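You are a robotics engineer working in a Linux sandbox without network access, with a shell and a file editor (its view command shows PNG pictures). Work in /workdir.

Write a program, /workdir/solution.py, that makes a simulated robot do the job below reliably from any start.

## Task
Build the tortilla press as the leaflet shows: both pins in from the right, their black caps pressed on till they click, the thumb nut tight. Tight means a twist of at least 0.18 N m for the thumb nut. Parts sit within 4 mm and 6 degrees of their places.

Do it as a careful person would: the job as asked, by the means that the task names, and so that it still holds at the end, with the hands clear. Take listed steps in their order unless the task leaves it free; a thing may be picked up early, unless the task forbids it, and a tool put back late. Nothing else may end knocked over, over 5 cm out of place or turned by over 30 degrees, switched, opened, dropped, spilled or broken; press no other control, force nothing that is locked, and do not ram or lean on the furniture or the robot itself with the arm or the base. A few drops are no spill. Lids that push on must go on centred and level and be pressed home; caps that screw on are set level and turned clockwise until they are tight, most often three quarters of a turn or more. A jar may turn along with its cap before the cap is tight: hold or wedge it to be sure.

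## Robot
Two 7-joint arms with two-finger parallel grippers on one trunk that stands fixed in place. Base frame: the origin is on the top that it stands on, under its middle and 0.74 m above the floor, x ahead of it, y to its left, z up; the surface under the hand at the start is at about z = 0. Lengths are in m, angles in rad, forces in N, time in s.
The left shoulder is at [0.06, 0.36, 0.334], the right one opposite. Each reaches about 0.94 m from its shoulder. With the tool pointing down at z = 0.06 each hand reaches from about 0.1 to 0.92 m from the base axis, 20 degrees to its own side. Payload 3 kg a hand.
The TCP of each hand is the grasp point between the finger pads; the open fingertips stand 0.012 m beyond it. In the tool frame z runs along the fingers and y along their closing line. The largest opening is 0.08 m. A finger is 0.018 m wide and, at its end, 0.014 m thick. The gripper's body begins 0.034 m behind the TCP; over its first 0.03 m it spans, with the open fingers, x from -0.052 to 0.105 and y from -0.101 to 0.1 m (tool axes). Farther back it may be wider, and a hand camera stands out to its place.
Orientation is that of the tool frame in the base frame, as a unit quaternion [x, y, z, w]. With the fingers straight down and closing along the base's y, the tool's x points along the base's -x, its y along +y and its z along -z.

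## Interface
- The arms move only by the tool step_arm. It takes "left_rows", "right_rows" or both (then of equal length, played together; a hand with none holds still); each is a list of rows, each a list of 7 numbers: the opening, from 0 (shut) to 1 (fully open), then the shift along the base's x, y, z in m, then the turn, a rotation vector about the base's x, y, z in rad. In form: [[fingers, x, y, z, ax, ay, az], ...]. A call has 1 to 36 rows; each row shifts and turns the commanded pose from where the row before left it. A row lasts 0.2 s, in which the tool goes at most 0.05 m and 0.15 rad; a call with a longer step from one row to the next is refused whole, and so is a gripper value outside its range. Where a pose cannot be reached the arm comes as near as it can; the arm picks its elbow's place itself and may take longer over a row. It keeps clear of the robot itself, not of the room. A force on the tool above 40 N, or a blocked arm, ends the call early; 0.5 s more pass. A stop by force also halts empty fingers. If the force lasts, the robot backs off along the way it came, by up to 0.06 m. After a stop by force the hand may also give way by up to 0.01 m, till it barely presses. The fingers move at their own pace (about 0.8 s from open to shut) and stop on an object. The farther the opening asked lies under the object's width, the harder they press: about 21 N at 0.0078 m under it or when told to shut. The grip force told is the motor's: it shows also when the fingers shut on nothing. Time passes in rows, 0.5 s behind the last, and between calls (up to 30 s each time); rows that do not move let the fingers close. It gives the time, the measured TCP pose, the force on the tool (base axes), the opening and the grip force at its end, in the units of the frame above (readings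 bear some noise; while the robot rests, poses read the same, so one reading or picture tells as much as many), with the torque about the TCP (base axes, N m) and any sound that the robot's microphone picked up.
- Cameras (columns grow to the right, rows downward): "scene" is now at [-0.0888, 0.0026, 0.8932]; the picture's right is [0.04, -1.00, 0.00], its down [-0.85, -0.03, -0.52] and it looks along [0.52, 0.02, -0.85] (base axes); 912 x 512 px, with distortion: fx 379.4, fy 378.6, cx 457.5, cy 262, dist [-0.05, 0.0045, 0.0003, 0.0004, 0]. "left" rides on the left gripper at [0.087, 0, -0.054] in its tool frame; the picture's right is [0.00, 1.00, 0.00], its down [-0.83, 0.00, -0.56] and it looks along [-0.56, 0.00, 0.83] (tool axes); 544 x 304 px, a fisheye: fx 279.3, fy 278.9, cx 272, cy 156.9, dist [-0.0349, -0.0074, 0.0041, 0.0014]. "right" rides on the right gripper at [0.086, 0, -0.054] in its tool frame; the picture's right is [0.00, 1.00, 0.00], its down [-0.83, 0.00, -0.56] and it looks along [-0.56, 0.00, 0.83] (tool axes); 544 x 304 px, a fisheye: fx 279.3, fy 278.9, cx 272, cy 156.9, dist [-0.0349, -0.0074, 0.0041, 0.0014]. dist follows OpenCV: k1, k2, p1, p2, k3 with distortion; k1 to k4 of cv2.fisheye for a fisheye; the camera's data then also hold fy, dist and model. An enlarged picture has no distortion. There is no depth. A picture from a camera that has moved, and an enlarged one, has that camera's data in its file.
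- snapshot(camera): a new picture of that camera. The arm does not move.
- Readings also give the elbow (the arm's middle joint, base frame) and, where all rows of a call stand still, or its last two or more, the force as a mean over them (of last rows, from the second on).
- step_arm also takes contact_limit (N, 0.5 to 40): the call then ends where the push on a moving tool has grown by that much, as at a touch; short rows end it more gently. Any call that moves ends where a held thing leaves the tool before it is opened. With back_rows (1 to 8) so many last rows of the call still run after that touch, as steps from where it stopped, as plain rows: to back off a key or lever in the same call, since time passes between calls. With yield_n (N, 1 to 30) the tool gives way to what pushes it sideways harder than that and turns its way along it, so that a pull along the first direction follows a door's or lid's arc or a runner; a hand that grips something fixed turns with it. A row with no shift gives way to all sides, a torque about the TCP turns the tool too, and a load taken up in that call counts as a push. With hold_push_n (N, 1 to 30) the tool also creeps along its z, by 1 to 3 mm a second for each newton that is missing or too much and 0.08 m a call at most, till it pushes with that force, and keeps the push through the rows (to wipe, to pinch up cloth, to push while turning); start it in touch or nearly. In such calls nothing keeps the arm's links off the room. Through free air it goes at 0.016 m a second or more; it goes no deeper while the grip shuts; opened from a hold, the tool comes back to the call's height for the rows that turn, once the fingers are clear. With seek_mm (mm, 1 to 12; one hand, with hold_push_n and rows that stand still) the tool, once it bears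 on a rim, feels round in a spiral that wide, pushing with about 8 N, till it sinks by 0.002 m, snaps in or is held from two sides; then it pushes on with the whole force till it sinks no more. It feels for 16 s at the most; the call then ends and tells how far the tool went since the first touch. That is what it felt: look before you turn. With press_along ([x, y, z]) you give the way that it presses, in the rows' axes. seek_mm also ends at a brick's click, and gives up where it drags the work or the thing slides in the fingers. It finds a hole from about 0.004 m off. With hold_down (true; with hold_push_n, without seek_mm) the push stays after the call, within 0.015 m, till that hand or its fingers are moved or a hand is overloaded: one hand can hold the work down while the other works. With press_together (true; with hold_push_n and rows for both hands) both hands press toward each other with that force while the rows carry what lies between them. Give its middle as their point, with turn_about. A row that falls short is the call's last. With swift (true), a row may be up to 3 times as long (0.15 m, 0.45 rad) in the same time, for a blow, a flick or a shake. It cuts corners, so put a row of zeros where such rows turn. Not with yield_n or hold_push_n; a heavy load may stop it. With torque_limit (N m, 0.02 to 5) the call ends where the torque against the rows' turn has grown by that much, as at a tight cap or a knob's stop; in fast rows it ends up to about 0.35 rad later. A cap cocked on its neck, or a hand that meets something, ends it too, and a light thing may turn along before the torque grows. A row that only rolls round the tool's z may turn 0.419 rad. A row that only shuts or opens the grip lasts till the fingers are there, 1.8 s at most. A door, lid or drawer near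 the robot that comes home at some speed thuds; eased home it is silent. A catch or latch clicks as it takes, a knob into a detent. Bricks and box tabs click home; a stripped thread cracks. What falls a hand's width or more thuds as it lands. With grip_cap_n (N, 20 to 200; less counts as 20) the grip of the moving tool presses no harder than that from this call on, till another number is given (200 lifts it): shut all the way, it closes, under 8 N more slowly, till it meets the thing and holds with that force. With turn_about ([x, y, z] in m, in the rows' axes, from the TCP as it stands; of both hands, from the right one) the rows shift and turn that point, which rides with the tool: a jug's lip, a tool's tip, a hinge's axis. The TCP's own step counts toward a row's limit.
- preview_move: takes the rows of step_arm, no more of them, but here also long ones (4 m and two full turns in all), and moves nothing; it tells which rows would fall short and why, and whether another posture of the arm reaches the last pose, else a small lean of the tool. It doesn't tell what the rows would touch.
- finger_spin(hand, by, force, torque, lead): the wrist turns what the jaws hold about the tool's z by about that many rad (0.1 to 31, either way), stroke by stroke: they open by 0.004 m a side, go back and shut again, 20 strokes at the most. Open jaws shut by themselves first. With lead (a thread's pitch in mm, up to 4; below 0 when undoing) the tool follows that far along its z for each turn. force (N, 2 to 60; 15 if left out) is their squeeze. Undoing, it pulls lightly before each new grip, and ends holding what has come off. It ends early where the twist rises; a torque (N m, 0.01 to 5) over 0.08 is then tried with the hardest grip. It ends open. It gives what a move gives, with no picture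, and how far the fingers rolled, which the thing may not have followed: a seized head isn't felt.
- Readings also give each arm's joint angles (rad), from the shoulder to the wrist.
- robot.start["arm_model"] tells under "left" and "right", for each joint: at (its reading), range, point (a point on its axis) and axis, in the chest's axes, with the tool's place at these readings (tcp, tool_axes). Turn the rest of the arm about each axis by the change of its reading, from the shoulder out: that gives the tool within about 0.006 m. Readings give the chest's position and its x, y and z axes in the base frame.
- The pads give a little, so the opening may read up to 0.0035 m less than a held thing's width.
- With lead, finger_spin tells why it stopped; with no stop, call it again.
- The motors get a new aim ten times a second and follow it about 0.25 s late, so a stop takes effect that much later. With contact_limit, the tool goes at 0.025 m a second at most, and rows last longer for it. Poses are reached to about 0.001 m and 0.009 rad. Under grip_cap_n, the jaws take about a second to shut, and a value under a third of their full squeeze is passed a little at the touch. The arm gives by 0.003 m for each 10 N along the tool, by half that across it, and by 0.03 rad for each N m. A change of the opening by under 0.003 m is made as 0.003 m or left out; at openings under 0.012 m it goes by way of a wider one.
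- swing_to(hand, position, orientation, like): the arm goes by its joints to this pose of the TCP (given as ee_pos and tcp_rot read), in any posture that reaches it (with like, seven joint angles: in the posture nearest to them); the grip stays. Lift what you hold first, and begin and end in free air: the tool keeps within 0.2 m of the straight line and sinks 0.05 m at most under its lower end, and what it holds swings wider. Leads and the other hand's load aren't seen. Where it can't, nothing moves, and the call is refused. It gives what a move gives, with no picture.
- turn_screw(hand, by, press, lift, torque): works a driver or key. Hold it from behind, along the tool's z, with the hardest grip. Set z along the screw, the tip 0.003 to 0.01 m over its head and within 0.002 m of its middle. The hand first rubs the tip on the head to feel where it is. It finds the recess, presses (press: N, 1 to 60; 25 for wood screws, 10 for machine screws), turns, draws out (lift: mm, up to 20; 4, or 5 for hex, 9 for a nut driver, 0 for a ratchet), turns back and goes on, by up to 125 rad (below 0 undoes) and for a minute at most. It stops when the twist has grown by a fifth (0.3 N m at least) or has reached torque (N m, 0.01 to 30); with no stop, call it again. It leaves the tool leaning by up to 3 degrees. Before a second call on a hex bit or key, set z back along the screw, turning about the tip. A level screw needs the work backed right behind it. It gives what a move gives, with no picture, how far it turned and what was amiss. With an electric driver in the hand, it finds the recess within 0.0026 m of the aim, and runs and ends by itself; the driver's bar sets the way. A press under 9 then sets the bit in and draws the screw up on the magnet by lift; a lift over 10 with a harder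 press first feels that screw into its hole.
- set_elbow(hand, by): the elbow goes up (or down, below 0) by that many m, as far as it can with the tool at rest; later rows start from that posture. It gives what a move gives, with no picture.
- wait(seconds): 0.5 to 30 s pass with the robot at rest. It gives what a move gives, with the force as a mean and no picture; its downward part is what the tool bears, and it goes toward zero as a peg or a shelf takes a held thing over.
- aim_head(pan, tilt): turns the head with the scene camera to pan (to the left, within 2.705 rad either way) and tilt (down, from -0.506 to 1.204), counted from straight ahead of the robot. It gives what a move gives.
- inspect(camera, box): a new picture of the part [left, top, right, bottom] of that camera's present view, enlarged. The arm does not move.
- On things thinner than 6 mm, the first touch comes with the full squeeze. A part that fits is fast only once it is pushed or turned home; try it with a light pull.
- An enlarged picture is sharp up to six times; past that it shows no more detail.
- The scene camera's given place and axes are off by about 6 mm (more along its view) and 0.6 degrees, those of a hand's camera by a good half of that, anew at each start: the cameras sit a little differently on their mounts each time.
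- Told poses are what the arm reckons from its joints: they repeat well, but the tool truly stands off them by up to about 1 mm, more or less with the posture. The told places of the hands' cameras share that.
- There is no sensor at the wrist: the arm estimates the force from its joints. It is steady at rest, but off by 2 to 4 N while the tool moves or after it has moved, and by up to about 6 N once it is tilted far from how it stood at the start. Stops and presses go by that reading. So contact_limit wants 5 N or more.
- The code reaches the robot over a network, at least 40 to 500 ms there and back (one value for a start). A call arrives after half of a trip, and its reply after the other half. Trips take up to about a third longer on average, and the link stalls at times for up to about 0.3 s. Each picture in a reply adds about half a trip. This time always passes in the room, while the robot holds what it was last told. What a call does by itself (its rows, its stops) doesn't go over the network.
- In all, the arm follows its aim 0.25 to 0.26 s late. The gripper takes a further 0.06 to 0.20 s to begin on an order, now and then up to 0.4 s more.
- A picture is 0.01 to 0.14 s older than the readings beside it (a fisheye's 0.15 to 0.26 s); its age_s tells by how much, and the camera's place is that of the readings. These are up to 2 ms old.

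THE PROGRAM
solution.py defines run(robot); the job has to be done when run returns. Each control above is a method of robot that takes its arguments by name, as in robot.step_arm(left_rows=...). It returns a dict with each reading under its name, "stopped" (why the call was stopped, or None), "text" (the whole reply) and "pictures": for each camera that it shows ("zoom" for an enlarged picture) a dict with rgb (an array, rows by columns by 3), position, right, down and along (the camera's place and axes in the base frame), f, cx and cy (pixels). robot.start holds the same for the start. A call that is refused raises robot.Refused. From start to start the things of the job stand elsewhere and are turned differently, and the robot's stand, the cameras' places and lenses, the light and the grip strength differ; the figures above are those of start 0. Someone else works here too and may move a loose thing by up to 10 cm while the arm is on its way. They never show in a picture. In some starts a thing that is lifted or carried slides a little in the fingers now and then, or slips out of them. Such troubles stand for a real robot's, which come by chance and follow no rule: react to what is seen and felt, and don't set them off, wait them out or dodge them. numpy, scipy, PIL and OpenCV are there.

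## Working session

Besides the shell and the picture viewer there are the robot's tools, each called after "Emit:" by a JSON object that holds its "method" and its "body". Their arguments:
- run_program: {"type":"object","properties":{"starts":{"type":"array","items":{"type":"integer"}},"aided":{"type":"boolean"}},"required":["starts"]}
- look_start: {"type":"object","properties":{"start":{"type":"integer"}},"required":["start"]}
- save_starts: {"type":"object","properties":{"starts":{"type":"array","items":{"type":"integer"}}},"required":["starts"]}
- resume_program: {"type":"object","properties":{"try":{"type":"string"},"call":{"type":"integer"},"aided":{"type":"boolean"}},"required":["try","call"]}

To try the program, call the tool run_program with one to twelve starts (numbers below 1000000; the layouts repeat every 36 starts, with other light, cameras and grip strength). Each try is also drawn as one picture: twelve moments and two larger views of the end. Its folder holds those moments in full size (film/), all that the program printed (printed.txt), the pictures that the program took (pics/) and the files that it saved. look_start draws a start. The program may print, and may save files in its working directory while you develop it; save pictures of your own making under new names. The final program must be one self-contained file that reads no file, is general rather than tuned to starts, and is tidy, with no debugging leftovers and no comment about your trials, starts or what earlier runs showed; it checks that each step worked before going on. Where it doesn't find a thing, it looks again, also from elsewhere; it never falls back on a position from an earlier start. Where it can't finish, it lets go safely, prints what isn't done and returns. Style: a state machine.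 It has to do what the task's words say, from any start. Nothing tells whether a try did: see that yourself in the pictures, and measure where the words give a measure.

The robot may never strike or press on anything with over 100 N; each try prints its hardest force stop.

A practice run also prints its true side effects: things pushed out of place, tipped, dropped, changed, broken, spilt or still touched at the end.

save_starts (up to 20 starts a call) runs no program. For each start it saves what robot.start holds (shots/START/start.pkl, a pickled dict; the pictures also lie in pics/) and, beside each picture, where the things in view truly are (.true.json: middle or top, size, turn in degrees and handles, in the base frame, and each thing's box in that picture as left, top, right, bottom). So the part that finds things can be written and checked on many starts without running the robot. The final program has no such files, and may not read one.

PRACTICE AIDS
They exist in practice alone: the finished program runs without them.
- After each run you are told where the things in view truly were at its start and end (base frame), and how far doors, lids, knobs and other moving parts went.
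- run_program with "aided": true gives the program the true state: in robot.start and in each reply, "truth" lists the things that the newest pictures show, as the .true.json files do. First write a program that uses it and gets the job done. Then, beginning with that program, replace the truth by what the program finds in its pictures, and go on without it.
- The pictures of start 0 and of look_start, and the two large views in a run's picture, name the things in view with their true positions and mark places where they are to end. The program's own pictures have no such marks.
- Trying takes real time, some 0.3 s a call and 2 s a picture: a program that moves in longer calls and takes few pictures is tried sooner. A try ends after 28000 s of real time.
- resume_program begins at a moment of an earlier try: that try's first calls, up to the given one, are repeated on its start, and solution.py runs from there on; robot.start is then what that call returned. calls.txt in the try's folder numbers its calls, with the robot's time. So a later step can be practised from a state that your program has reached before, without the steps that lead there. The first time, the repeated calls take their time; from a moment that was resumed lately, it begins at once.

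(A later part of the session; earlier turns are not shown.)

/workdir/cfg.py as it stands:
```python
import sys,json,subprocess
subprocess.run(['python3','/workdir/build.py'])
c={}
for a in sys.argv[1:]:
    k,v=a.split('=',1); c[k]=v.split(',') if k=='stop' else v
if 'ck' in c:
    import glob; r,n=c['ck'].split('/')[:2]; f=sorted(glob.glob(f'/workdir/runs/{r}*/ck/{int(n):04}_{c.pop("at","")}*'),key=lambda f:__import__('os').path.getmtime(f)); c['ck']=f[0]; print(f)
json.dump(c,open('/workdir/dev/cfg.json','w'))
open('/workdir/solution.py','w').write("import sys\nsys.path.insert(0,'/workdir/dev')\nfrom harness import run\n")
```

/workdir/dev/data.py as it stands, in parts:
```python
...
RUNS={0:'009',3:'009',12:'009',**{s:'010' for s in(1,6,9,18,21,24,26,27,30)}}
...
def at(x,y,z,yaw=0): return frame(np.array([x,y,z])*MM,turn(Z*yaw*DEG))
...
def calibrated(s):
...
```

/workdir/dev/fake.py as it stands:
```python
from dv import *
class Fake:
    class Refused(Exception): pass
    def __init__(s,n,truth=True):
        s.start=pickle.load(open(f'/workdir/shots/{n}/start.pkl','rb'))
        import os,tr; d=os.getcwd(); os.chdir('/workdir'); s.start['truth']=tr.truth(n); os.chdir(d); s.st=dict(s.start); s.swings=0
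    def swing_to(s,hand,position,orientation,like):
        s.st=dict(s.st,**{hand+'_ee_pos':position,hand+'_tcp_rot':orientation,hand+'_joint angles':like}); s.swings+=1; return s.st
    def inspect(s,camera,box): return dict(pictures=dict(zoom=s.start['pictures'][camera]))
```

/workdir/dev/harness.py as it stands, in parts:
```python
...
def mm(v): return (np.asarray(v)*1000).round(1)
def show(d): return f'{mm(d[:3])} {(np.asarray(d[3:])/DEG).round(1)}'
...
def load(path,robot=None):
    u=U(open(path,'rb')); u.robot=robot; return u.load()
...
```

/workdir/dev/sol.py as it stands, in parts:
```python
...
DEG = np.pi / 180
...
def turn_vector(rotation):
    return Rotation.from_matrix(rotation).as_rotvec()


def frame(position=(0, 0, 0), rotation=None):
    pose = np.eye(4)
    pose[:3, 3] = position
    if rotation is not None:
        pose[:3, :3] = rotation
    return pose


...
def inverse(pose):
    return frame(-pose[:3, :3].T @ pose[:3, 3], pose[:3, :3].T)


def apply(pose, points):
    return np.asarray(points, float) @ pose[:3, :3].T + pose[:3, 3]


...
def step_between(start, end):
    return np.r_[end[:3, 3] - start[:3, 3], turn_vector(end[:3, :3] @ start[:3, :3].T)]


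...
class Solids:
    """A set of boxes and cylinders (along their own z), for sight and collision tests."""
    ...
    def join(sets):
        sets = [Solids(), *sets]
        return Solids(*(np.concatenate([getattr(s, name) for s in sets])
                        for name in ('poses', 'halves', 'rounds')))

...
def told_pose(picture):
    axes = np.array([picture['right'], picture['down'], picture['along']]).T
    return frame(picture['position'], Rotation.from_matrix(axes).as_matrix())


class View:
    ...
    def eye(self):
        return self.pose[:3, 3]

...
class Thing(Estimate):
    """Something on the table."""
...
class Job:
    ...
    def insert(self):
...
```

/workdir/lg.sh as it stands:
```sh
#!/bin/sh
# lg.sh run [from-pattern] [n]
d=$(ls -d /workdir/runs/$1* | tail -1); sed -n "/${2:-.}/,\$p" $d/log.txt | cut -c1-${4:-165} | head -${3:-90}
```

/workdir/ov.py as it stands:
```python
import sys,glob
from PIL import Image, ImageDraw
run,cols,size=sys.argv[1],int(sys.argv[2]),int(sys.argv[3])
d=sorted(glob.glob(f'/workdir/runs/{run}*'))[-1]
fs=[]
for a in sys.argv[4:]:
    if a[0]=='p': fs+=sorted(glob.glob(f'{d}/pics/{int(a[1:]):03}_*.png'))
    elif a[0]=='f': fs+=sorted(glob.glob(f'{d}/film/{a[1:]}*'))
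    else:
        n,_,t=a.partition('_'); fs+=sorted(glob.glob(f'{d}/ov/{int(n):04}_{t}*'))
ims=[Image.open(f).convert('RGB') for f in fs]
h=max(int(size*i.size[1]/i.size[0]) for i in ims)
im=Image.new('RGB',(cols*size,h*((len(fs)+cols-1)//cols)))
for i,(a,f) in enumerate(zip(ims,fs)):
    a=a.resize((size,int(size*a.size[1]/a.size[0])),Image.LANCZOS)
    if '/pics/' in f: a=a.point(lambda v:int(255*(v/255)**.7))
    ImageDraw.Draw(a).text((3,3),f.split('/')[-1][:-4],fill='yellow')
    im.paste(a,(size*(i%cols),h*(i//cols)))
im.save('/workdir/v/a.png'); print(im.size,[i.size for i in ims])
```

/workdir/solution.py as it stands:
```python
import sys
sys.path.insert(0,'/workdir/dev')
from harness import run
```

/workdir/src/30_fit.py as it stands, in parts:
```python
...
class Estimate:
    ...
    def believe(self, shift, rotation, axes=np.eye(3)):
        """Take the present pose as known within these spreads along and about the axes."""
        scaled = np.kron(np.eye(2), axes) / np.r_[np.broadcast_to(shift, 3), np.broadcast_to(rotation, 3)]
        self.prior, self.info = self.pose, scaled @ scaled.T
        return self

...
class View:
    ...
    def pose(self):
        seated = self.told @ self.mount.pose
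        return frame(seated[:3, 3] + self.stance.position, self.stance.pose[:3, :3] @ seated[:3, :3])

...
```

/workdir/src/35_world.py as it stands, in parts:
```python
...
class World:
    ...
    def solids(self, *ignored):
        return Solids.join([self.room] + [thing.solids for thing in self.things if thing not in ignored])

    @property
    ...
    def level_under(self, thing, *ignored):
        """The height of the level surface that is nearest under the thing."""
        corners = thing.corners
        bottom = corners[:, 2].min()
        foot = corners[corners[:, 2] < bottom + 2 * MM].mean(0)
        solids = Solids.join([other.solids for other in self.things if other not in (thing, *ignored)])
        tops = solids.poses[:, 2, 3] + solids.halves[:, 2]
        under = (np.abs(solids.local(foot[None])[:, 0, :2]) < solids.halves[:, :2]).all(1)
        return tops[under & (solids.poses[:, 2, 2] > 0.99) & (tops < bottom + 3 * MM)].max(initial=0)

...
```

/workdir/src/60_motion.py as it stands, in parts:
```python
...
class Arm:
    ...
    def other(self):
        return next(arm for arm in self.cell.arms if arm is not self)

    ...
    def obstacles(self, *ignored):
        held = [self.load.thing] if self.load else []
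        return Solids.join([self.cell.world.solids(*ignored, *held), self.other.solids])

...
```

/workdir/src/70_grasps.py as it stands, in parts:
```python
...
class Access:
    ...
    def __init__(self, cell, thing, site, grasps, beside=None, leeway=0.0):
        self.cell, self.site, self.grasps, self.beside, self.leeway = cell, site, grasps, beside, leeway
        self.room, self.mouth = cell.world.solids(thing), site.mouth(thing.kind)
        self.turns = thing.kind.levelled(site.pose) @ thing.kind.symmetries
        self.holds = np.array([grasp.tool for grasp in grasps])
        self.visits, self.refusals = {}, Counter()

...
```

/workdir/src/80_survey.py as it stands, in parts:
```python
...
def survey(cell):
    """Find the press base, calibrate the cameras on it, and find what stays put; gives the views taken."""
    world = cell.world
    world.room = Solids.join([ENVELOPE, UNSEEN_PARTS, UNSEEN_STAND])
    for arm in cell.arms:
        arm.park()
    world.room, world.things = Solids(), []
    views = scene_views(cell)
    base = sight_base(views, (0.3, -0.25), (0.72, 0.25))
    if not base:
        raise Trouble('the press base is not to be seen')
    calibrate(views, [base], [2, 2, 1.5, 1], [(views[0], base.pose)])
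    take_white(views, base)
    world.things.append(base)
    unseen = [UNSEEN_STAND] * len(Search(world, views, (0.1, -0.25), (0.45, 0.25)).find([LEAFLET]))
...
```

View /workdir/v/a.png

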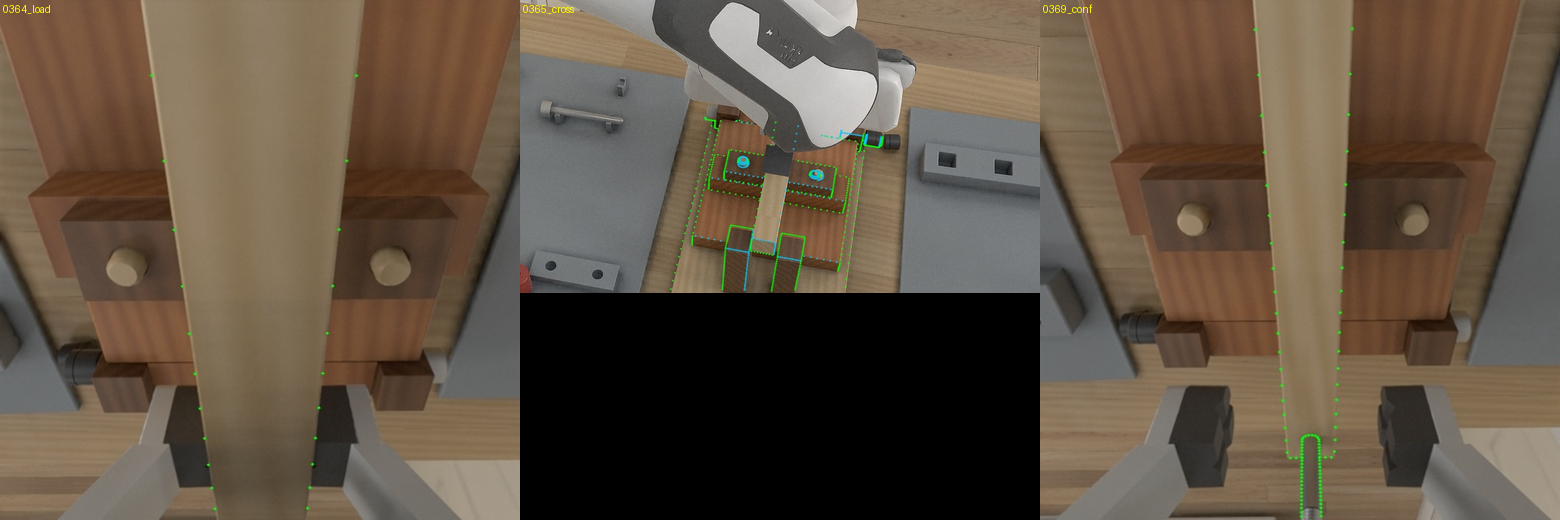

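```bash
cd /workdir; python3 - <<'E'
p='src/35_world.py'; s=open(p).read()
s=s.replace('''        return Solids.join([self.room] + [thing.solids for thing in self.things if thing not in ignored])
''','''        return Solids.join([thing.solids for thing in self.things if thing not in ignored])

    def obstacles(self, *ignored):
        return Solids.join([self.room, self.solids(*ignored)])
''')
s=s.replace("solids = Solids.join([other.solids for other in self.things if other not in (thing, *ignored)])","solids = self.solids(thing, *ignored)")
open(p,'w').write(s)
p='src/60_motion.py'; s=open(p).read()
s=s.replace("self.cell.world.solids(*ignored, *held)","self.cell.world.obstacles(*ignored, *held)")
open(p,'w').write(s)
p='src/70_grasps.py'; s=open(p).read()
s=s.replace("cell.world.solids(thing), site.mouth","cell.world.obstacles(thing), site.mouth")
open(p,'w').write(s)
p='src/80_survey.py'; s=open(p).read()
s=s.replace("world.room, world.things = Solids(), []","world.things = []")
open(p,'w').write(s)
E
grep -n "\.solids(" src/*.py | cut -c1-150; python3 cfg.py keep=1 ck=019/369 at=choose maxt=1
```

```text
src/35_world.py:25:        return Solids.join([self.room, self.solids(*ignored)])
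src/35_world.py:43:        solids = self.solids(thing, *ignored)
src/40_find.py:200:            screen = self.world.solids()
src/40_find.py:251:        screen = self.world.solids()
src/40_find.py:263:        screen = self.world.solids()
src/80_survey.py:83:    screen, seen = world.solids(), {}
src/85_sight.py:22:    kind, screen = thing.kind, world.solids(thing)
src/85_sight.py:42:    screen = arm.cell.world.solids(thing)
src/85_sight.py:70:    fit(matches, [base], world.solids(*world.press), np.array([3, 2, 1.5, 1, 0.7, 0.5]) * MM)
src/85_sight.py:71:    shares = np.array([edges_found(thing, view, world.solids(thing)) for view, thing in matches])
src/85_sight.py:80:    fit(matches, [view.stance], world.solids(*world.press), np.array([4, 3, 2, 1.5, 1]) * MM)
src/85_sight.py:92:        world.solids(load, *world.press), np.array([3, 2, 1.5, 1, 0.7]) * MM)
src/90_job.py:191:        screen, way, fits = self.world.solids(part), self.seat(step).way, []
['/workdir/runs/019_start2/ck/0369_choose.pkl']
```

Emit:
{"method": "resume_program", "body": {"try": "019_start2", "call": 369}}

```text
start 2: the program ran to its end; ended at 664 s after 41 calls; force stops 0; side effects: none; picture: runs/020_start2/film.png
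truly, at the start (base frame, m): short post middle [0.64, -0.148, 0.029], turned -14.0 degrees; tall post middle [0.585, -0.211, 0.058], turned 92.0 degrees; short post middle [0.645, -0.318, 0.029], turned 10.0 degrees; tall post middle [0.583, -0.151, 0.058], turned 92.0 degrees; press plate middle [0.432, -0.268, 0.027], turned -174.0 degrees; dowel middle [0.333, 0.186, 0.024], turned 67.0 degrees; dowel middle [0.297, 0.357, 0.018], turned -55.0 degrees; pressure block middle [0.435, 0.254, 0.013], turned 90.0 degrees; press lever middle [0.5, 0.29, 0.038], turned -180.0 degrees; red grip middle [0.344, 0.266, 0.021], turned -25.0 degrees; long pin middle [0.62, 0.288, 0.022], turned 78.0 degrees; short pin middle [0.565, 0.256, 0.022], turned 87.0 degrees; thumb nut middle [0.314, 0.432, 0.009], turned -75.0 degrees; pin cap middle [0.645, -0.279, 0.015], turned 92.0 degrees; pin cap middle [0.608, -0.09, 0.009], turned 10.0 degrees; pin board middle [0.49, 0.284, 0.012], turned 90.0 degrees
truly, at the end (base frame, m): short post middle [0.582, -0.044, 0.037], turned -90.0 degrees; tall post middle [0.382, 0.047, 0.064], turned 90.0 degrees; short post middle [0.582, 0.091, 0.037], turned 90.0 degrees; tall post middle [0.382, 0.0, 0.064], turned 90.0 degrees; press plate middle [0.505, 0.024, 0.053], turned 90.0 degrees; dowel middle [0.488, -0.014, 0.076], turned 22.0 degrees; dowel middle [0.489, 0.062, 0.076], turned -93.0 degrees; pressure block middle [0.489, 0.024, 0.081], turned 90.0 degrees; press lever middle [0.487, 0.022, 0.12], turned 90.0 degrees; red grip middle [0.344, 0.266, 0.021], turned -25.0 degrees; long pin middle [0.582, 0.022, 0.042], turned 94.0 degrees; short pin middle [0.383, 0.025, 0.099], turned 88.0 degrees; thumb nut middle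 [0.314, 0.432, 0.009], turned -75.0 degrees; pin cap middle [0.582, -0.068, 0.042], turned -180.0 degrees; pin cap middle [0.608, -0.09, 0.009], turned 10.0 degrees; press base middle [0.48, 0.024, 0.016], turned 90.0 degrees
Trouble: the short pin does not go in
Trouble: the short pin is not in its place
```

```bash
cd /workdir; ./lg.sh 020 . 200 | grep -v "^  #.*swing_to\|^  #.* wait" | cut -c1-150; ls runs/020_start2/ov | tr '\n' ' '
```

```text
== #369 choose [short pin] real 25 cpu 1
   plan short pin [566.  256.6  21.9] 1s left 0.4 g 0.0 (0, 1, 90, 0) pick 0.2/0 place 0.2/0 
== #369 approach [short pin] real 26 cpu 2
  #370 t606 l 1r [0. 0. 0.]  -> [510.7  24.7 161. ] F[ 0.4 -0.7 -0.5] w23.8 
   resight short pin True 0.60 d [ 0.1  0.3 -0. ] [ 0.  -0.   0.3] at [566.1 256.9  21.9] [0. 1. 0.]
  #374 t614 l 8r [  0.1   0.3 -30. ]  -> [566.  269.4  55.6] F[ 1.2 -1.2  2.5] w23.8 
   resight short pin True 0.62 d [ 0.  -0.   0.2] [ 0. -0.  0.] at [566.2 256.9  22. ] [0. 1. 0.]
== #375 grasp [short pin] real 35 cpu 2
  #376 t617 l 4r [  0.   -0.  -29.8] {'contact_limit': 8} -> [565.6 269.   25.8] F[ 0.2 -2.3  1.7] w23.8 
  #377 t618 l 1r [0. 0. 0.]  -> [565.6 269.   25.7] F[ 0.3 -2.2  1.7] w6.7 
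  #378 t620 l 7r [ 0.  0. 62.]  -> [565.5 268.9  87.3] F[ 0.3 -1.2 -0.7] w6.7 
== #378 carry [short pin] real 40 cpu 2
   load True 0.81 d [-0.   1.  -0.8] [0.  0.  0.5]
== #381 line_up [short pin] real 44 cpu 3
   load True 0.90 d [ 0.  -0.  -0.1] [-0.   0.  -0.4]
   register 0.51 d [-0.1  0.7  1.7] [ 0.3 -0.2 -0. ] at [481.6  25.4   1.7]
   cross base [ 0.6 -0.5  0.3] [-0.2 -0.3  0.3] load [ 0. -0. -0.] [-0.  0. -0.] head [-2.9  0.3  5.3] edges 19/54
  #384 t627 l 8r [ -0.6  -0.5 -38.6]  -> [384.2 124.1 103. ] F[ 0.  -0.6  1.6] w6.7 
   load True 0.94 d [ 0.  -0.1 -0.1] [-0.   0.1 -0. ]
   register 0.55 d [-0.6  0.7 -0.2] [ 0.2  0.3 -0.2] at [481.6  25.6   1.8]
   cross base [0.2 0.  0.3] [-0.2 -0.1  0.1] load [-0.  -0.1  0.1] [0.  0.1 0.1] head [-2.   1.1  4.1] edges 13/54
  #387 t630 l 7r [0.3 0.9 0.4]  -> [383.9 125.  103. ] F[ 0.5 -1.4  1.3] w6.7 
   load True 0.94 d [0.2 0.3 0.1] [ 0.  -0.2 -0. ]
   register 0.57 d [-0.   0.4 -0.2] [0.2 0.1 0. ] at [481.8  26.1   1.9]
   cross base [ 0.1 -0.1  0.2] [-0.2 -0.1  0. ] load [ 0.1 -0.   0.1] [-0.   0.2  0.1] head [-2.2  1.2  4.5] edges 12/54
== #389 insert [short pin] real 55 cpu 5
  #390 t634 l 13r [ -0.2 -51.7   0.1] {'contact_limit': 8} -> [384.1  83.9 103.5] F[-0.3 -2.2  0.2] w6.5 STOP
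      stopped in row 11 (left hand): touch
PRINT Trouble: the short pin does not go in
== #390 recover [short pin] real 59 cpu 5
  #391 t636 l 3r [ 0.2 41.  -0.1]  -> [384.8 124.5 103.5] F[ 0.1 -2.2  0.5] w6.5 
  #392 t637 l 5r [ 0.3 -0.3 38.3]  -> [384.9 124.4 141.5] F[-0.3  0.3 -0.9] w6.5 
== #392 carry [short pin] real 62 cpu 5
   load True 0.90 d [ 0.  -0.1 -0.2] [-0.   0.3 -0. ]
== #395 line_up [short pin] real 65 cpu 5
   load True 0.91 d [-0.1 -0.1 -0.1] [-0.   0.1  0. ]
   register 0.55 d [ 0.3 -0.4 -0.9] [0.1 0.1 0.4] at [482.2  25.5   1.1]
   cross base [-0.3 -0.4  0.4] [-0.2 -0.1 -0.3] load [-0.  -0.   0.1] [0.  0.1 0. ] head [-2.1  0.8  4.3] edges 20/54
  #398 t644 l 8r [ -0.1  -0.9 -40.6]  -> [383.8 124.1 103. ] F[-0.2 -0.4  1.8] w6.7 
   load True 0.94 d [ 0.   0.2 -0.1] [-0.  0.  0.]
   register 0.58 d [ 0.1  0.5 -0.2] [0.2 0.1 0.2] at [482.1  25.7   1.4]
   cross base [-0.1 -0.1  0.8] [-0.1 -0.3 -0.2] load [ 0.1 -0.1  0.1] [0.  0.2 0.1] head [-2.5  1.1  4.9] edges 10/54
== #400 insert [short pin] real 73 cpu 7
  #401 t648 l 13r [ -0.2 -51.4   0.1] {'contact_limit': 8} -> [384.1  72.2 102.5] F[-0.9  1.3  1.3] w6.7 
  #402 t650 l 1r [0. 0. 0.]  -> [384.1  72.2 102.5] F[-0.8  1.4  1.8] w23.8 
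  #403 t652 l 7r [ 5.   1.  59.8]  -> [389.1  73.6 162.5] F[ 0.8 -1.3  0.2] w23.8 
== #403 push_pin [short pin] real 79 cpu 7
  #404 t653 l 1r [0. 0. 0.]  -> [389.1  73.5 162.4] F[ 0.8 -1.3  0.2] w0.0 
  #407 t659 l 8r [  0.   0. -40.]  -> [384.3 130.4 106.4] F[-0.8 -1.2  1.8] w0.0 
  #408 t662 l 11r [ -0.1 -44.    0.1] {'contact_limit': 8} -> [384.2  86.1 106. ] F[-0.5  0.5  0.9] w0.0 
  #409 t664 l 5r [ 0.1 25.  25.9]  -> [384.2 111.3 131.7] F[-0.3 -2.2  0. ] w0.0 
== #409 verify [short pin] real 88 cpu 8
   register 0.78 d [-0.9 -0.8 -2. ] [0.1 0.2 0.5] at [481.   24.7   0.2]
   confirm short pin 0.82 d [ 0.4  3.  -0.1] [-0. -0. -0.]
PRINT Trouble: the short pin is not in its place
== #410 end real 89 cpu 8
0373_see.jpg 0375_see.jpg 0379_load.jpg 0382_load.jpg 0382_reg.jpg 0383_cross.jpg 0385_load.jpg 0385_reg.jpg 0386_cross.jpg 0388_load.jpg 0388_reg.jpg 0389_cross.jpg 0393_load.jpg 0396_load.jpg 0396_reg.jpg 0397_cross.jpg 0399_load.jpg 0399_reg.jpg 0400_cross.jpg 0410_conf.jpg 0410_reg.jpg 
```

```bash
cd /workdir; python3 ov.py 020 2 760 388_reg 389_cross 410_reg 410_conf
```

```text
(1520, 1520) [(544, 544), (912, 514), (544, 544), (544, 544)]
```

View /workdir/v/a.png

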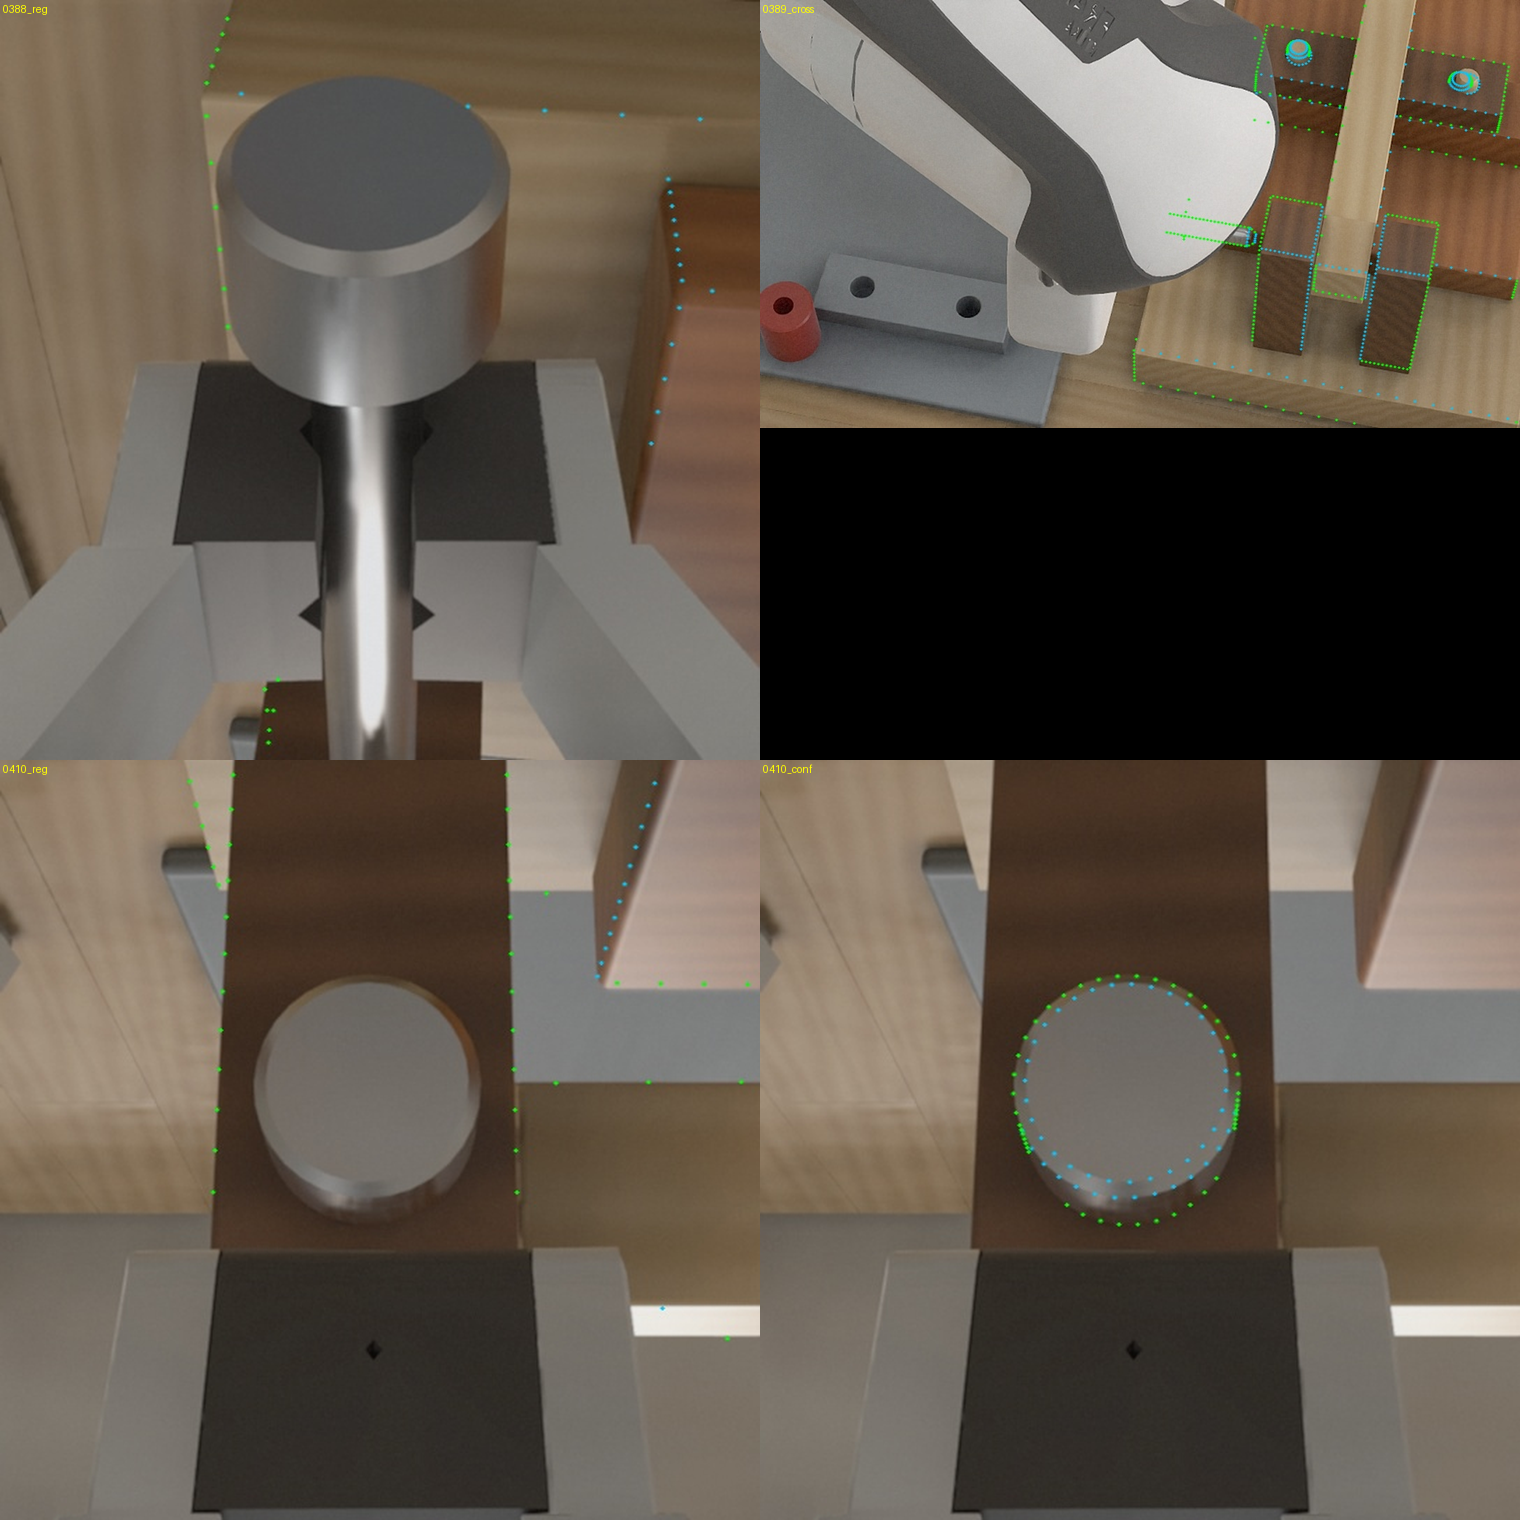

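```bash
cd /workdir; ls runs/020_start2/pics | head -8; cat runs/020_start2/pics/$(ls runs/020_start2/pics | grep json | tail -1); echo; sed -n 370,383p runs/020_start2/calls.txt | cut -c1-170; python3 - <<'E'
import sys,glob; sys.path.insert(0,'dev')
from harness import *
for f in sorted(glob.glob('runs/019*/fits/*load.pkl')+glob.glob('runs/020*/fits/*load.pkl')):
    arm,view=load(f); t=view.told@inverse(arm.camera.seat); print(f[-13:],show(step_between(arm.pose,t)))
print(mm(arm.camera.mount.position),turn_vector(arm.camera.mount.pose[:3,:3])/DEG)
print(mm(arm.other.camera.mount.position),turn_vector(arm.other.camera.mount.pose[:3,:3])/DEG)
print(mm(arm.cell.head.mount.position),turn_vector(arm.cell.head.mount.pose[:3,:3])/DEG)
E
```

```text
417_zoom.json
417_zoom.png
421_zoom.json
421_zoom.png
423_zoom.json
423_zoom.png
427_zoom.json
427_zoom.png
{"position": [0.3855, 0.2135, 0.1342], "right": [1.0, -0.0011, -0.0033], "down": [0.0026, -0.4336, 0.9011], "along": [-0.0024, -0.9011, -0.4336], "f": 1291.6, "cx": 290.6, "cy": -16.4, "age_s": 0.198}
370 606.2 s step_arm
371 609.9 s swing_to
372 611.3 s wait
373 611.4 s inspect
374 613.9 s step_arm
375 614.0 s inspect
376 616.8 s step_arm
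377 618.1 s step_arm
378 620.1 s step_arm
379 620.3 s inspect
380 622.3 s swing_to
381 623.8 s wait
382 623.9 s inspect
383 624.3 s inspect
0357_load.pkl [ 1.8 -0.7 -0. ] [-0.  -0.1  0. ]
0361_load.pkl [ 0.3 -0.   0. ] [ 0.1  0.  -0.1]
0364_load.pkl [ 0.3 -0.  -0.1] [-0.1 -0.1  0. ]
0379_load.pkl [ 0.8  1.2 -0.1] [ 0.1 -0.  -0. ]
0382_load.pkl [ 0.5  1.3 -0.1] [ 0.1 -0.   0. ]
0385_load.pkl [0.4 1.3 0.1] [0.1 0.  0. ]
0388_load.pkl [ 0.6  1.5 -0.2] [ 0.1 -0.   0. ]
0393_load.pkl [ 0.5  1.7 -0.1] [ 0.1  0.1 -0. ]
0396_load.pkl [ 0.4  1.4 -0.2] [ 0.1  0.1 -0. ]
0399_load.pkl [0.5 1.5 0.1] [ 0.   0.  -0.1]
[ 1.5  1.5 -1.9] [-0.01  0.04  0.15]
[0.7 1.7 5. ] [-0.1  -0.04  0.3 ]
[ 5.9  0.4 -2.2] [-0.09 -0.51  0.49]
```

```bash
cd /workdir; cat > dev/t19.py <<'E'
import sys,glob; sys.path.insert(0,'/workdir/dev')
from harness import *
D={'left':[],'right':[]}
for f in sorted(glob.glob('runs/01[5-9]*/fits/*load.pkl')+glob.glob('runs/020*/fits/*load.pkl')):
    arm,view=load(f); view=view[0] if isinstance(view,list) else view
    D[arm.name].append((arm.pose,view.told,f[5:8]+f[-14:-9],arm.camera.seat))
for h,d in D.items():
    A=np.concatenate([np.c_[p[:3,:3],np.eye(3)] for p,t,*_ in d]); b=np.concatenate([t[:3,3]-p[:3,3] for p,t,*_ in d])
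    x=np.linalg.lstsq(A,b,rcond=None)[0]; r=(b-A@x).reshape(-1,3)
    print(h,len(d),'seat',mm(x[:3]),'w',mm(x[3:]),'rms',mm(r.std(0)),'start seat',mm(d[0][3][:3,3]))
    for (p,t,n,s),e in list(zip(d,r))[::3]: print(n,mm(p[:3,3]),p[:3,0].round(1),'local',mm((inverse(p)@t)[:3,3]),'res',mm(e))
E
python3 dev/t19.py; python3 - <<'E'
import pickle,sys; sys.path.insert(0,'/workdir/dev')
from sol import *
np.set_printoptions(precision=2,suppress=True)
for s in range(8):
    d=pickle.load(open(f'/workdir/shots/{s}/start.pkl','rb'))
    o=[]
    for h in('left','right'):
        p=frame(d[h+'_ee_pos'],Rotation.from_quat(d[h+'_tcp_rot']).as_matrix()); t=told_pose(d['pictures'][h]); o.append((inverse(p)@t)[:3,3]*1000)
        o.append((np.array(d['arm_model'][h]['tcp'])+d['chest position']-d[h+'_ee_pos'])*1000)
    print(s,*o)
E
```

```text
left 21 seat [ 86.6  -0.1 -53.7] w [ 1.1  0.4 -0.6] rms [0.1 0.1 0.2] start seat [ 85.7   0.5 -53. ]
015/0181 [620.8 304.7  87.5] [ 0.   1.  -0.2] local [ 86.9   1.  -53. ] res [-0.  -0.2 -0.2]
015/0188 [582.  215.7  44.6] [ 0.   1.  -0.2] local [ 87.2   1.  -53.4] res [-0.   0.1  0.1]
018/0339 [487.1  24.8 152.9] [-0.  1.  0.] local [ 86.9   1.  -53.2] res [-0.  -0.   0.1]
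018/0357 [502.  312.8  64.6] [0. 1. 0.] local [ 87.    0.8 -53.6] res [-0.2 -0.   0.5]
019/0361 [510.2  26.8 173.6] [-1. -0.  0.] local [ 85.4   0.5 -53.1] res [ 0.1  0.2 -0.1]
020/0382 [385.  124.5 141.5] [-0.  1. -0.] local [ 86.9   1.  -53.2] res [-0.1 -0.1 -0. ]
020/0393 [384.9 124.4 141.5] [-0.  1. -0.] local [ 87.3   1.1 -53.1] res [ 0.1  0.3 -0.1]
right 14 seat [ 86.6   0.1 -53.4] w [-0.3 -0.5 -0.7] rms [0.1 0.1 0.2] start seat [ 86.8  -0.4 -52.9]
015/0237 [ 645.8 -278.9   66.3] [-1.  -0.3 -0. ] local [ 87.   -0.3 -52.8] res [-0.1  0.1  0.1]
015/0267 [580.1 -89.9  86.4] [-0.   0.8  0.6] local [ 85.6   0.  -53.2] res [ 0.3 -0.2 -0.1]
015/0274 [581.8 -89.3  45.3] [-0.   0.7  0.7] local [ 85.9  -0.3 -53.3] res [-0.1  0.1  0.1]
018/0297 [489.2  61.1 151.3] [-0.9  0.4  0.2] local [ 86.4  -0.3 -52.6] res [ 0.1  0.1 -0.2]
018/0317 [489.2 -14.3 151.4] [ 0.5 -0.9 -0. ] local [ 86.9   0.5 -53. ] res [ 0.1 -0.   0.2]
0 [ 87.2   -1.27 -53.2 ] [ 0.2 -0.3  0.2] [ 86.6    0.73 -52.8 ] [ 0.1 -0.1  0. ]
1 [ 85.6  -0.7 -52.6] [ 0.   0.1 -0.2] [ 87.2   0.  -52.7] [-0.1  0.   0.1]
2 [ 85.7   0.5 -53. ] [-0.1  0.   0.3] [ 86.8  -0.4 -52.9] [0.1 0.1 0.3]
3 [ 87.2  -1.  -53. ] [ 0.  -0.1 -0.1] [ 87.21   0.29 -52.83] [-0.1  0.   0. ]
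4 [ 86.2  -1.1 -53.1] [ 0.2 -0.3  0. ] [ 86.91   0.3  -52.63] [ 0.   0.  -0.2]
5 [ 86.   -0.2 -53.5] [ 0.4 -0.2  0.2] [ 87.   -0.1 -53.1] [ 0.  -0.2  0.2]
6 [ 83.3   0.9 -49.4] [ 0.  -0.2  0.1] [ 86.8   -0.33 -52.9 ] [-0.4 -0.2  0.1]
7 [ 87.   -0.2 -53.3] [ 0.1 -0.4  0.2] [ 86.6   0.4 -52.7] [-0.2 -0.3  0. ]
```

```bash
cd /workdir; ls -d runs/009* runs/010* | tr '\n' ' '; cat dev/data.py; cat tr.py; cat exp/e2.py | head -70; python3 -c "
import pickle
d=pickle.load(open('/workdir/shots/5/start.pkl','rb')); print(d['left_tcp_rot'],d['left_ee_pos'])"
```

```text
runs/009_start0 runs/009_start12 runs/009_start3 runs/010_start1 runs/010_start18 runs/010_start21 runs/010_start24 runs/010_start26 runs/010_start27 runs/010_start30 runs/010_start6 runs/010_start9 from dv import *
import os
def load(run):
    D=pickle.load(open(f'/workdir/runs/{run}/log.pkl','rb'))
    for l in D['log']: l['pic']['rgb']=cv2.imdecode(l['pic']['rgb'],1)
    return D
def bright(im,g=0.7): return (255*(im/255.)**g).astype(np.uint8)
RUNS={0:'009',3:'009',12:'009',**{s:'010' for s in(1,6,9,18,21,24,26,27,30)}}
from fake import Fake
def views(s):
    """cell, {cam: [views]} of a survey run"""
    D=load(f'{RUNS[s]}_start{s}'); f=Fake(s,False); f.start=D['start']; cell=Cell(f); V=[]; st={}
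    cams=dict(scene=cell.head,left=cell.left.camera,right=cell.right.camera)
    for l in D['log']:
        cell.readings=l['st']; key=(l['cam'],l['name'][-1] if l['cam']!='scene' else '')
        stance=st.setdefault(key,Estimate(None,None,0.5*MM,0.03*DEG) if l['cam']!='scene' else Estimate(None,None,1e-6,1e-6))
        v=View(l['pic'],cams[l['cam']],stance,Solids()); robot=Solids.join([a.solids for a in cell.arms])
        v.screen=robot.pick(robot.distances(v.eye[None])[:,0]>12*MM); v.name=l['name']; v.cam=l['cam']; V.append(v)
    return cell,V,D['start']['truth']
def at(x,y,z,yaw=0): return frame(np.array([x,y,z])*MM,turn(Z*yaw*DEG))
def show(e): return (e.position*1000).round(2),(turn_vector(e.pose[:3,:3])/DEG).round(2)
def calibrated(s):
    from meas import base
    cell,V,T=views(s); bx=530 if s in(0,18) else 480
    d=dict(L=125,W=85,xs=102.3,ys=68,ws=17,xt=-98,yt=23.5,wt=17)
    b=Estimate(at(bx,24,0),base(d),(3*MM,3*MM,0.3*MM),(0.03*DEG,0.03*DEG,1*DEG))
    vs=[v for v in V if 'base' in v.name]+[v for v in V if v.cam=='scene'][4:8:3]
    mounts=[cell.left.camera.mount,cell.right.camera.mount,cell.head.mount]
    fit([Match(v,b) for v in vs],mounts,Solids(),np.array([20,14,10,7,5,3])*MM)
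    stances=list({id(v.stance):v.stance for v in vs if v.cam!='scene'}.values())
    fit([Match(v,b) for v in vs],[b]+mounts+stances,Solids(),np.array([3,2,1.5,1,.7])*MM)
    b=Thing(BASE,b.pose); b.fitted=True; cell.world.things.append(b)
    P=apply(b.pose,np.array([[x,y,32] for x in range(-80,81,20) for y in range(-60,61,20)])*MM)
    for cam in(cell.head,cell.left.camera,cell.right.camera):
        cam.white[:]=np.median(np.concatenate([tones_at(v,P[m]) for v in vs if v.cam==cam.name for m in [in_sight(v,P+Z*MM,Solids())] if m.any()]),0)
    return cell,V,T,b
def ortho(v,T,xs,ys,z,px=0.5):
    a=np.arange(xs[1],xs[0],-px); b=np.arange(ys[1],ys[0],-px); P=np.stack([*np.meshgrid(a,b,indexing='ij'),np.full((len(a),len(b)),z)],-1)
    im=bright(cv2.remap(v.rgb,v.project(apply(T,P*MM)).astype('f'),None,cv2.INTER_CUBIC))
    for k in range(-600,601,20):
        if xs[0]<k<xs[1]: i=int(round((xs[1]-k)/px)); im[i,::5]=(255,255,0); cv2.putText(im,str(k),(2,i),0,.35,(0,0,255))
        if ys[0]<k<ys[1]: i=int(round((ys[1]-k)/px)); im[::5,i]=(255,255,0); cv2.putText(im,str(k),(i,10),0,.35,(0,0,255))
    return im
def best(V,P,cam=None,n=1):
    c=[v for v in V if (cam is None or v.cam==cam) and 'leaf' not in v.name and v.contains(v.project(P),20).all()]
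    return sorted(c,key=lambda v:unit(P.mean(0)-v.eye)[2])[:n]
def true_of(th,T):
    """nearest truth entry and the offset of the box centre in mm"""
    c=apply(th.pose,(th.kind.corners.min(0)+th.kind.corners.max(0))/2)
    L=[t for t in T if t['name'].endswith(th.kind.name)]
    if not L: return None,None
    t=min(L,key=lambda t:np.linalg.norm(c-t['centre'])); return t,(c-t['centre'])*1000
def report(w,T,quiet=True):
    out=[]
    for th in w.things:
        t,d=true_of(th,T); tilt=np.degrees(np.arccos(np.clip(th.pose[2,2],-1,1)))
        if t is None: bad=th.score<0.6
        else:
            dt=abs(tilt-t['tilt']); dt=min(dt,abs(180-tilt-t['tilt'])) if th.kind in(DOWEL,GRIP,NUT,BLOCK) else dt
            bad=np.linalg.norm(d)>3 or dt>6 or th.score<0.62
        if th.kind is BASE: continue
        if bad or not quiet: out.append(f"{th.kind.name} {th.score:.2f} at {(th.position*1000).round()} d={None if d is None else d.round(1)} tilt {tilt:.0f}/{t and t['tilt']}")
    return out
def surveyed(s,st='02'):
    cell,V,T=views(s); w=cell.world
    V=[v for v in V if 'leaf' not in v.name and (v.cam=='scene' or v.name[-1] in st)]
    vs=[v for v in V if v.cam=='scene']; b=sight_base(vs,(0.3,-0.2),(0.7,0.2)); seen=[(b,vs[0])]
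    for v in V:
        if 'base' in v.name: seen.append((sight_base([v],b.position[:2]-0.04,b.position[:2]+0.04),v))
    print(s,[o and round(float(o.score),2) for o,v in seen],end=' ')
    b=Thing(BASE,BASE.resting(Z,b.position*(1,1,0),np.arctan2(*b.pose[1::-1,0]))); b.fitted=True
    calibrate(vs+[v for o,v in seen[1:] if o],[b],[2,2,1.5,1],[(v,o.pose) for o,v in seen if o])
    take_white(V,b); w.things.append(b)
    return cell,V,T,b
PARTS=[LONG_PIN,SHORT_PIN,TALL_POST,TALL_POST,PLATE,LEVER,BLOCK,GRIP,NUT,SHORT_POST,SHORT_POST,CAP,CAP,DOWEL,DOWEL]
def boards(s,st='02'):
    cell,V,T,b=surveyed(s,st); w=cell.world
    m=Search(w,V,*TABLE).find([PIN_BOARD,POST_BOARD])
    calibrate(V,w.things,[3,2,1.5,1])
    return cell,V,T,m

import io
KINDS={k.name:k for k in globals().values() if isinstance(k,Kind)}
def save_world(w,path): pickle.dump([(t.kind.name,t.pose) for t in w.things],open(path,'wb'))
def load_world(path):
    w=World(); w.room=ENVELOPE; w.things=[Thing(KINDS[n],p) for n,p in pickle.load(open(path,'rb'))]; return w
import json,glob,collections
def truth(s):
    out=[]
    for c in ('scene','left','right'):
        for t in json.load(open(f'shots/{s}/pics/000_{c}.true.json'))['things']:
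            if not any(o['name']==t['name'] and o['centre']==t['centre'] for o in out): out.append(t)
    return out
if __name__=='__main__':
    D=collections.defaultdict(list)
    for s in range(36):
        for t in truth(s): D[t['name']].append((s,t))
    for n,l in D.items():
        print(n,len(l),set(tuple(t['size']) for s,t in l), set(k for s,t in l for k in t))
    for n in ('press base','press plate','press lever','long pin','short pin'):
        print(n)
        print('; '.join(f"{s}:{t['centre']} {t['yaw']:.0f} {t['tilt']}" for s,t in D[n]))
import sys,os,time,pickle
np.set_printoptions(precision=3,suppress=True,linewidth=160)
def patch(c,h,z=(0,0.04)): return np.array([[c[0]+a*h[0],c[1]+b*h[1],k] for a in(-1,1) for b in(-1,1) for k in z])
def run(robot):
    t0=time.time(); c0=time.process_time(); cell=Cell(robot); T=robot.start['truth']; log=[]
    bx,by=(530 if max(t['centre'][0] for t in T if 'long pin' in t['name'])>0.65 else 480),24
    cell.world.room=Shape(100).box((-200,900),(-500,540),(-50,125)).box((bx-400,bx-170),(by-230,by+230),(0,300)).box((-300,1200),(545,700),(0,1500)).box((-300,1200),(-800,-510),(0,300)).box((-130,50),(-50,50),(0,1000)).solids.pick(slice(1,None))
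    cell.world.room=Solids.join([cell.world.room,Shape(100).box((280,900),(-500,540),(-50,125)).solids])
    bx/=1000; by/=1000
    def shot(cam,carrier,P,name):
        box=cam.box(carrier,P)
        if box is None: return
        pic=robot.inspect(camera=cam.name,box=box)['pictures']['zoom']
        pic=dict(pic,rgb=cv2.imencode('.png',pic['rgb'])[1])
        log.append(dict(name=name,cam=cam.name,box=box,pic=pic,st={k:v for k,v in cell.readings.items() if k not in('pictures','arm_model')}))
    def park(a):
        P=frame([0.42,a.side*0.36,0.42],turn(Y*np.pi)); q,c=a.postures(P[None],a.obstacles()); a.travel(q[0],P)
    def sw(posture,pose,a):
        Arm.swing(a,posture,pose); d=a.posture-posture
        if np.abs(d).max()>0.15: print('posture off',a.name,posture,d)
    for a in cell.arms: a.swing=lambda q,p,a=a: sw(q,p,a)
    park(cell.left); park(cell.right)
    for x in (0.24,0.47,0.68):
        for y in (0.32,0.02,-0.28): shot(cell.head,np.eye(4),patch((x,y),(0.13,0.2)),f'tile')
    shot(cell.head,np.eye(4),patch((0.22,0.02),(0.14,0.3),(0,0.2)),'leaflet')
    for a in cell.arms:
        s=a.side
        for k,(P,hd,sl,d) in enumerate((((0.5,0.16*s),0,20,0.42),((0.5,0.2*s),90*s,20,0.45),((0.46,0.12*s),-90*s,20,0.42),((0.42,0.2*s),150*s,20,0.45))):
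            try: a.stand_to_see(np.array([P[0],P[1]+by,0.13]),d-0.13,hd*DEG,sl*DEG)
            except Trouble as e: print(a.name,k,e); continue
            shot(a.camera,a.pose,patch((bx,by),(0.14,0.1),(0.032,)),f'base{k}')
            for x in (0.27,0.46,0.66):
                for y in (0.19,0.39): shot(a.camera,a.pose,patch((x,by+s*y),(0.115,0.115)),f'tile{k}')
            if k==3 or (k==2 and s>0): shot(a.camera,a.pose,patch((0.22,0.02),(0.12,0.22),(0,0.2)),f'leaflet{k}')
        park(a)
    pickle.dump(dict(log=log,start=robot.start),open('log.pkl','wb'))
    print('real',time.time()-t0,'cpu',time.process_time()-c0,len(log))
[0.0, 1.0, 0.0, 0.0] [0.5881, 0.3308, 0.313]
```

```bash
cd /workdir/dev; cat > t20.py <<'E'
from data import *
np.set_printoptions(precision=2,suppress=True,linewidth=200)
R=[]
for s in RUNS:
    D=load(f'{RUNS[s]}_start{s}'); cell,V,T,b=calibrated(s)
    truth=at(530 if s in(0,18) else 480,24,0)
    for arm in cell.arms:
        h=arm.name; d=[(frame(l['st'][h+'_ee_pos'],Rotation.from_quat(l['st'][h+'_tcp_rot']).as_matrix()),told_pose(l['pic'])) for l in D['log'] if l['cam']==h and 'base' in l['name']]
        A=np.concatenate([np.c_[p[:3,:3],np.eye(3)][:,:5] for p,t in d]); y=np.concatenate([t[:3,3]-p[:3,3] for p,t in d]); x=np.linalg.lstsq(A,y,rcond=None)[0]
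        # camera positions truly (from the base), against told
        rows=[];rhs=[]
        for v in V:
            if v.cam==h and 'base' in v.name:
                v.stance.believe(3*MM,0.1*DEG); t=Thing(BASE,b.pose); fit([Match(v,t)],[v.stance],Solids(),np.array([2,1.5,1,.7])*MM)
                eye=apply(truth@inverse(b.pose),v.eye); rows.append(np.c_[v.told[:3,:3],np.eye(3)[:,:2]]); rhs.append(eye-v.told[:3,3])
        A=np.concatenate(rows); y=np.concatenate(rhs); z=np.linalg.lstsq(A,y,rcond=None)[0]
        print(s,h,'seat',x[:3]*1e3,'w',x[3:]*1e3,'true-told',z[3:]*1e3,'rms',(y-A@z).reshape(-1,3).std(0)*1e3); R.append(np.r_[x[3:],z[3:]]*1e3)
R=np.array(R)
for k in(0,1): print(np.polyfit(R[:,k],R[:,2+k],1),np.corrcoef(R[:,k],R[:,2+k])[0,1],R[:,k].std(),R[:,2+k].std())
E
python3 t20.py
```

```text
0 left seat [ 86.46  -0.08 -53.13] w [-0.66 -0.92] true-told [1.43 1.67] rms [0.26 0.2  0.39]
0 right seat [ 86.57   0.14 -52.63] w [-0.33  0.46] true-told [ 1.16 -0.04] rms [0.28 0.25 0.14]
3 left seat [ 86.63  -0.01 -53.16] w [-0.39 -0.99] true-told [0.7  1.46] rms [0.14 0.23 0.07]
3 right seat [ 86.65   0.01 -52.69] w [-0.14  0.51] true-told [0.72 0.16] rms [0.08 0.09 0.25]
12 left seat [ 86.63   0.09 -53.04] w [-1.01 -0.16] true-told [0.86 0.61] rms [0.23 0.15 0.1 ]
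12 right seat [ 86.49  -0.15 -52.98] w [0.16 0.18] true-told [-1.2  -1.01] rms [0.1  0.08 0.1 ]
1 left seat [ 86.6   -0.17 -53.09] w [ 0.98 -0.38] true-told [-1.17  0.21] rms [0.11 0.27 0.24]
1 right seat [ 86.36  -0.07 -52.73] w [-0.44 -0.4 ] true-told [ 0.84 -0.06] rms [0.22 0.25 0.24]
6 left seat [ 84.17   0.01 -49.34] w [0.71 1.02] true-told [-0.36 -0.28] rms [0.11 0.22 0.18]
6 right seat [ 86.51   0.05 -52.69] w [ 0.11 -0.56] true-told [0.27 0.37] rms [0.11 0.15 0.01]
9 left seat [ 86.49   0.04 -53.03] w [-1.2  -0.16] true-told [0.24 0.43] rms [0.14 0.12 0.14]
9 right seat [ 86.45   0.22 -52.71] w [0.18 0.44] true-told [-0.62 -0.11] rms [0.07 0.27 0.18]
18 left seat [ 86.44   0.05 -53.  ] w [0.54 0.94] true-told [-0.39 -0.06] rms [0.24 0.28 0.46]
18 right seat [ 86.53  -0.04 -52.85] w [ 0.04 -0.51] true-told [0.03 0.38] rms [0.16 0.08 0.2 ]
21 left seat [ 86.53   0.27 -52.81] w [ 0.77 -0.57] true-told [0.24 0.83] rms [0.06 0.11 0.15]
21 right seat [ 86.65  -0.33 -52.66] w [-0.65 -0.13] true-told [ 0.71 -0.35] rms [0.15 0.19 0.12]
24 left seat [ 86.69   0.37 -52.93] w [0.94 0.28] true-told [-0.5   1.07] rms [0.25 0.31 0.34]
24 right seat [ 86.37  -0.1  -52.92] w [-0.43 -0.32] true-told [0.53 0.36] rms [0.19 0.25 0.12]
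26 left seat [ 86.54   0.1  -52.91] w [0.97 0.02] true-told [-0.09  0.88] rms [0.07 0.09 0.14]
26 right seat [ 86.48   0.13 -52.85] w [-0.31 -0.13] true-told [0.86 0.77] rms [0.11 0.07 0.26]
27 left seat [ 86.51  -0.06 -53.07] w [0.67 1.01] true-told [-0.09  0.43] rms [0.33 0.3  0.3 ]
27 right seat [ 86.58   0.05 -52.93] w [ 0.17 -0.45] true-told [-0.14  0.34] rms [0.02 0.08 0.23]
30 left seat [ 86.53  -0.13 -53.23] w [-0.58 -0.6 ] true-told [1.08 1.19] rms [0.08 0.31 0.16]
30 right seat [ 86.66  -0.28 -52.95] w [-0.25  0.46] true-told [ 0.81 -0.14] rms [0.09 0.05 0.17]
[-0.79  0.24] -0.7075695531377003 0.6197025233637741 0.6960895012255569
[-0.6   0.36] -0.562780530034338 0.5663325360644598 0.6011114218228728
```

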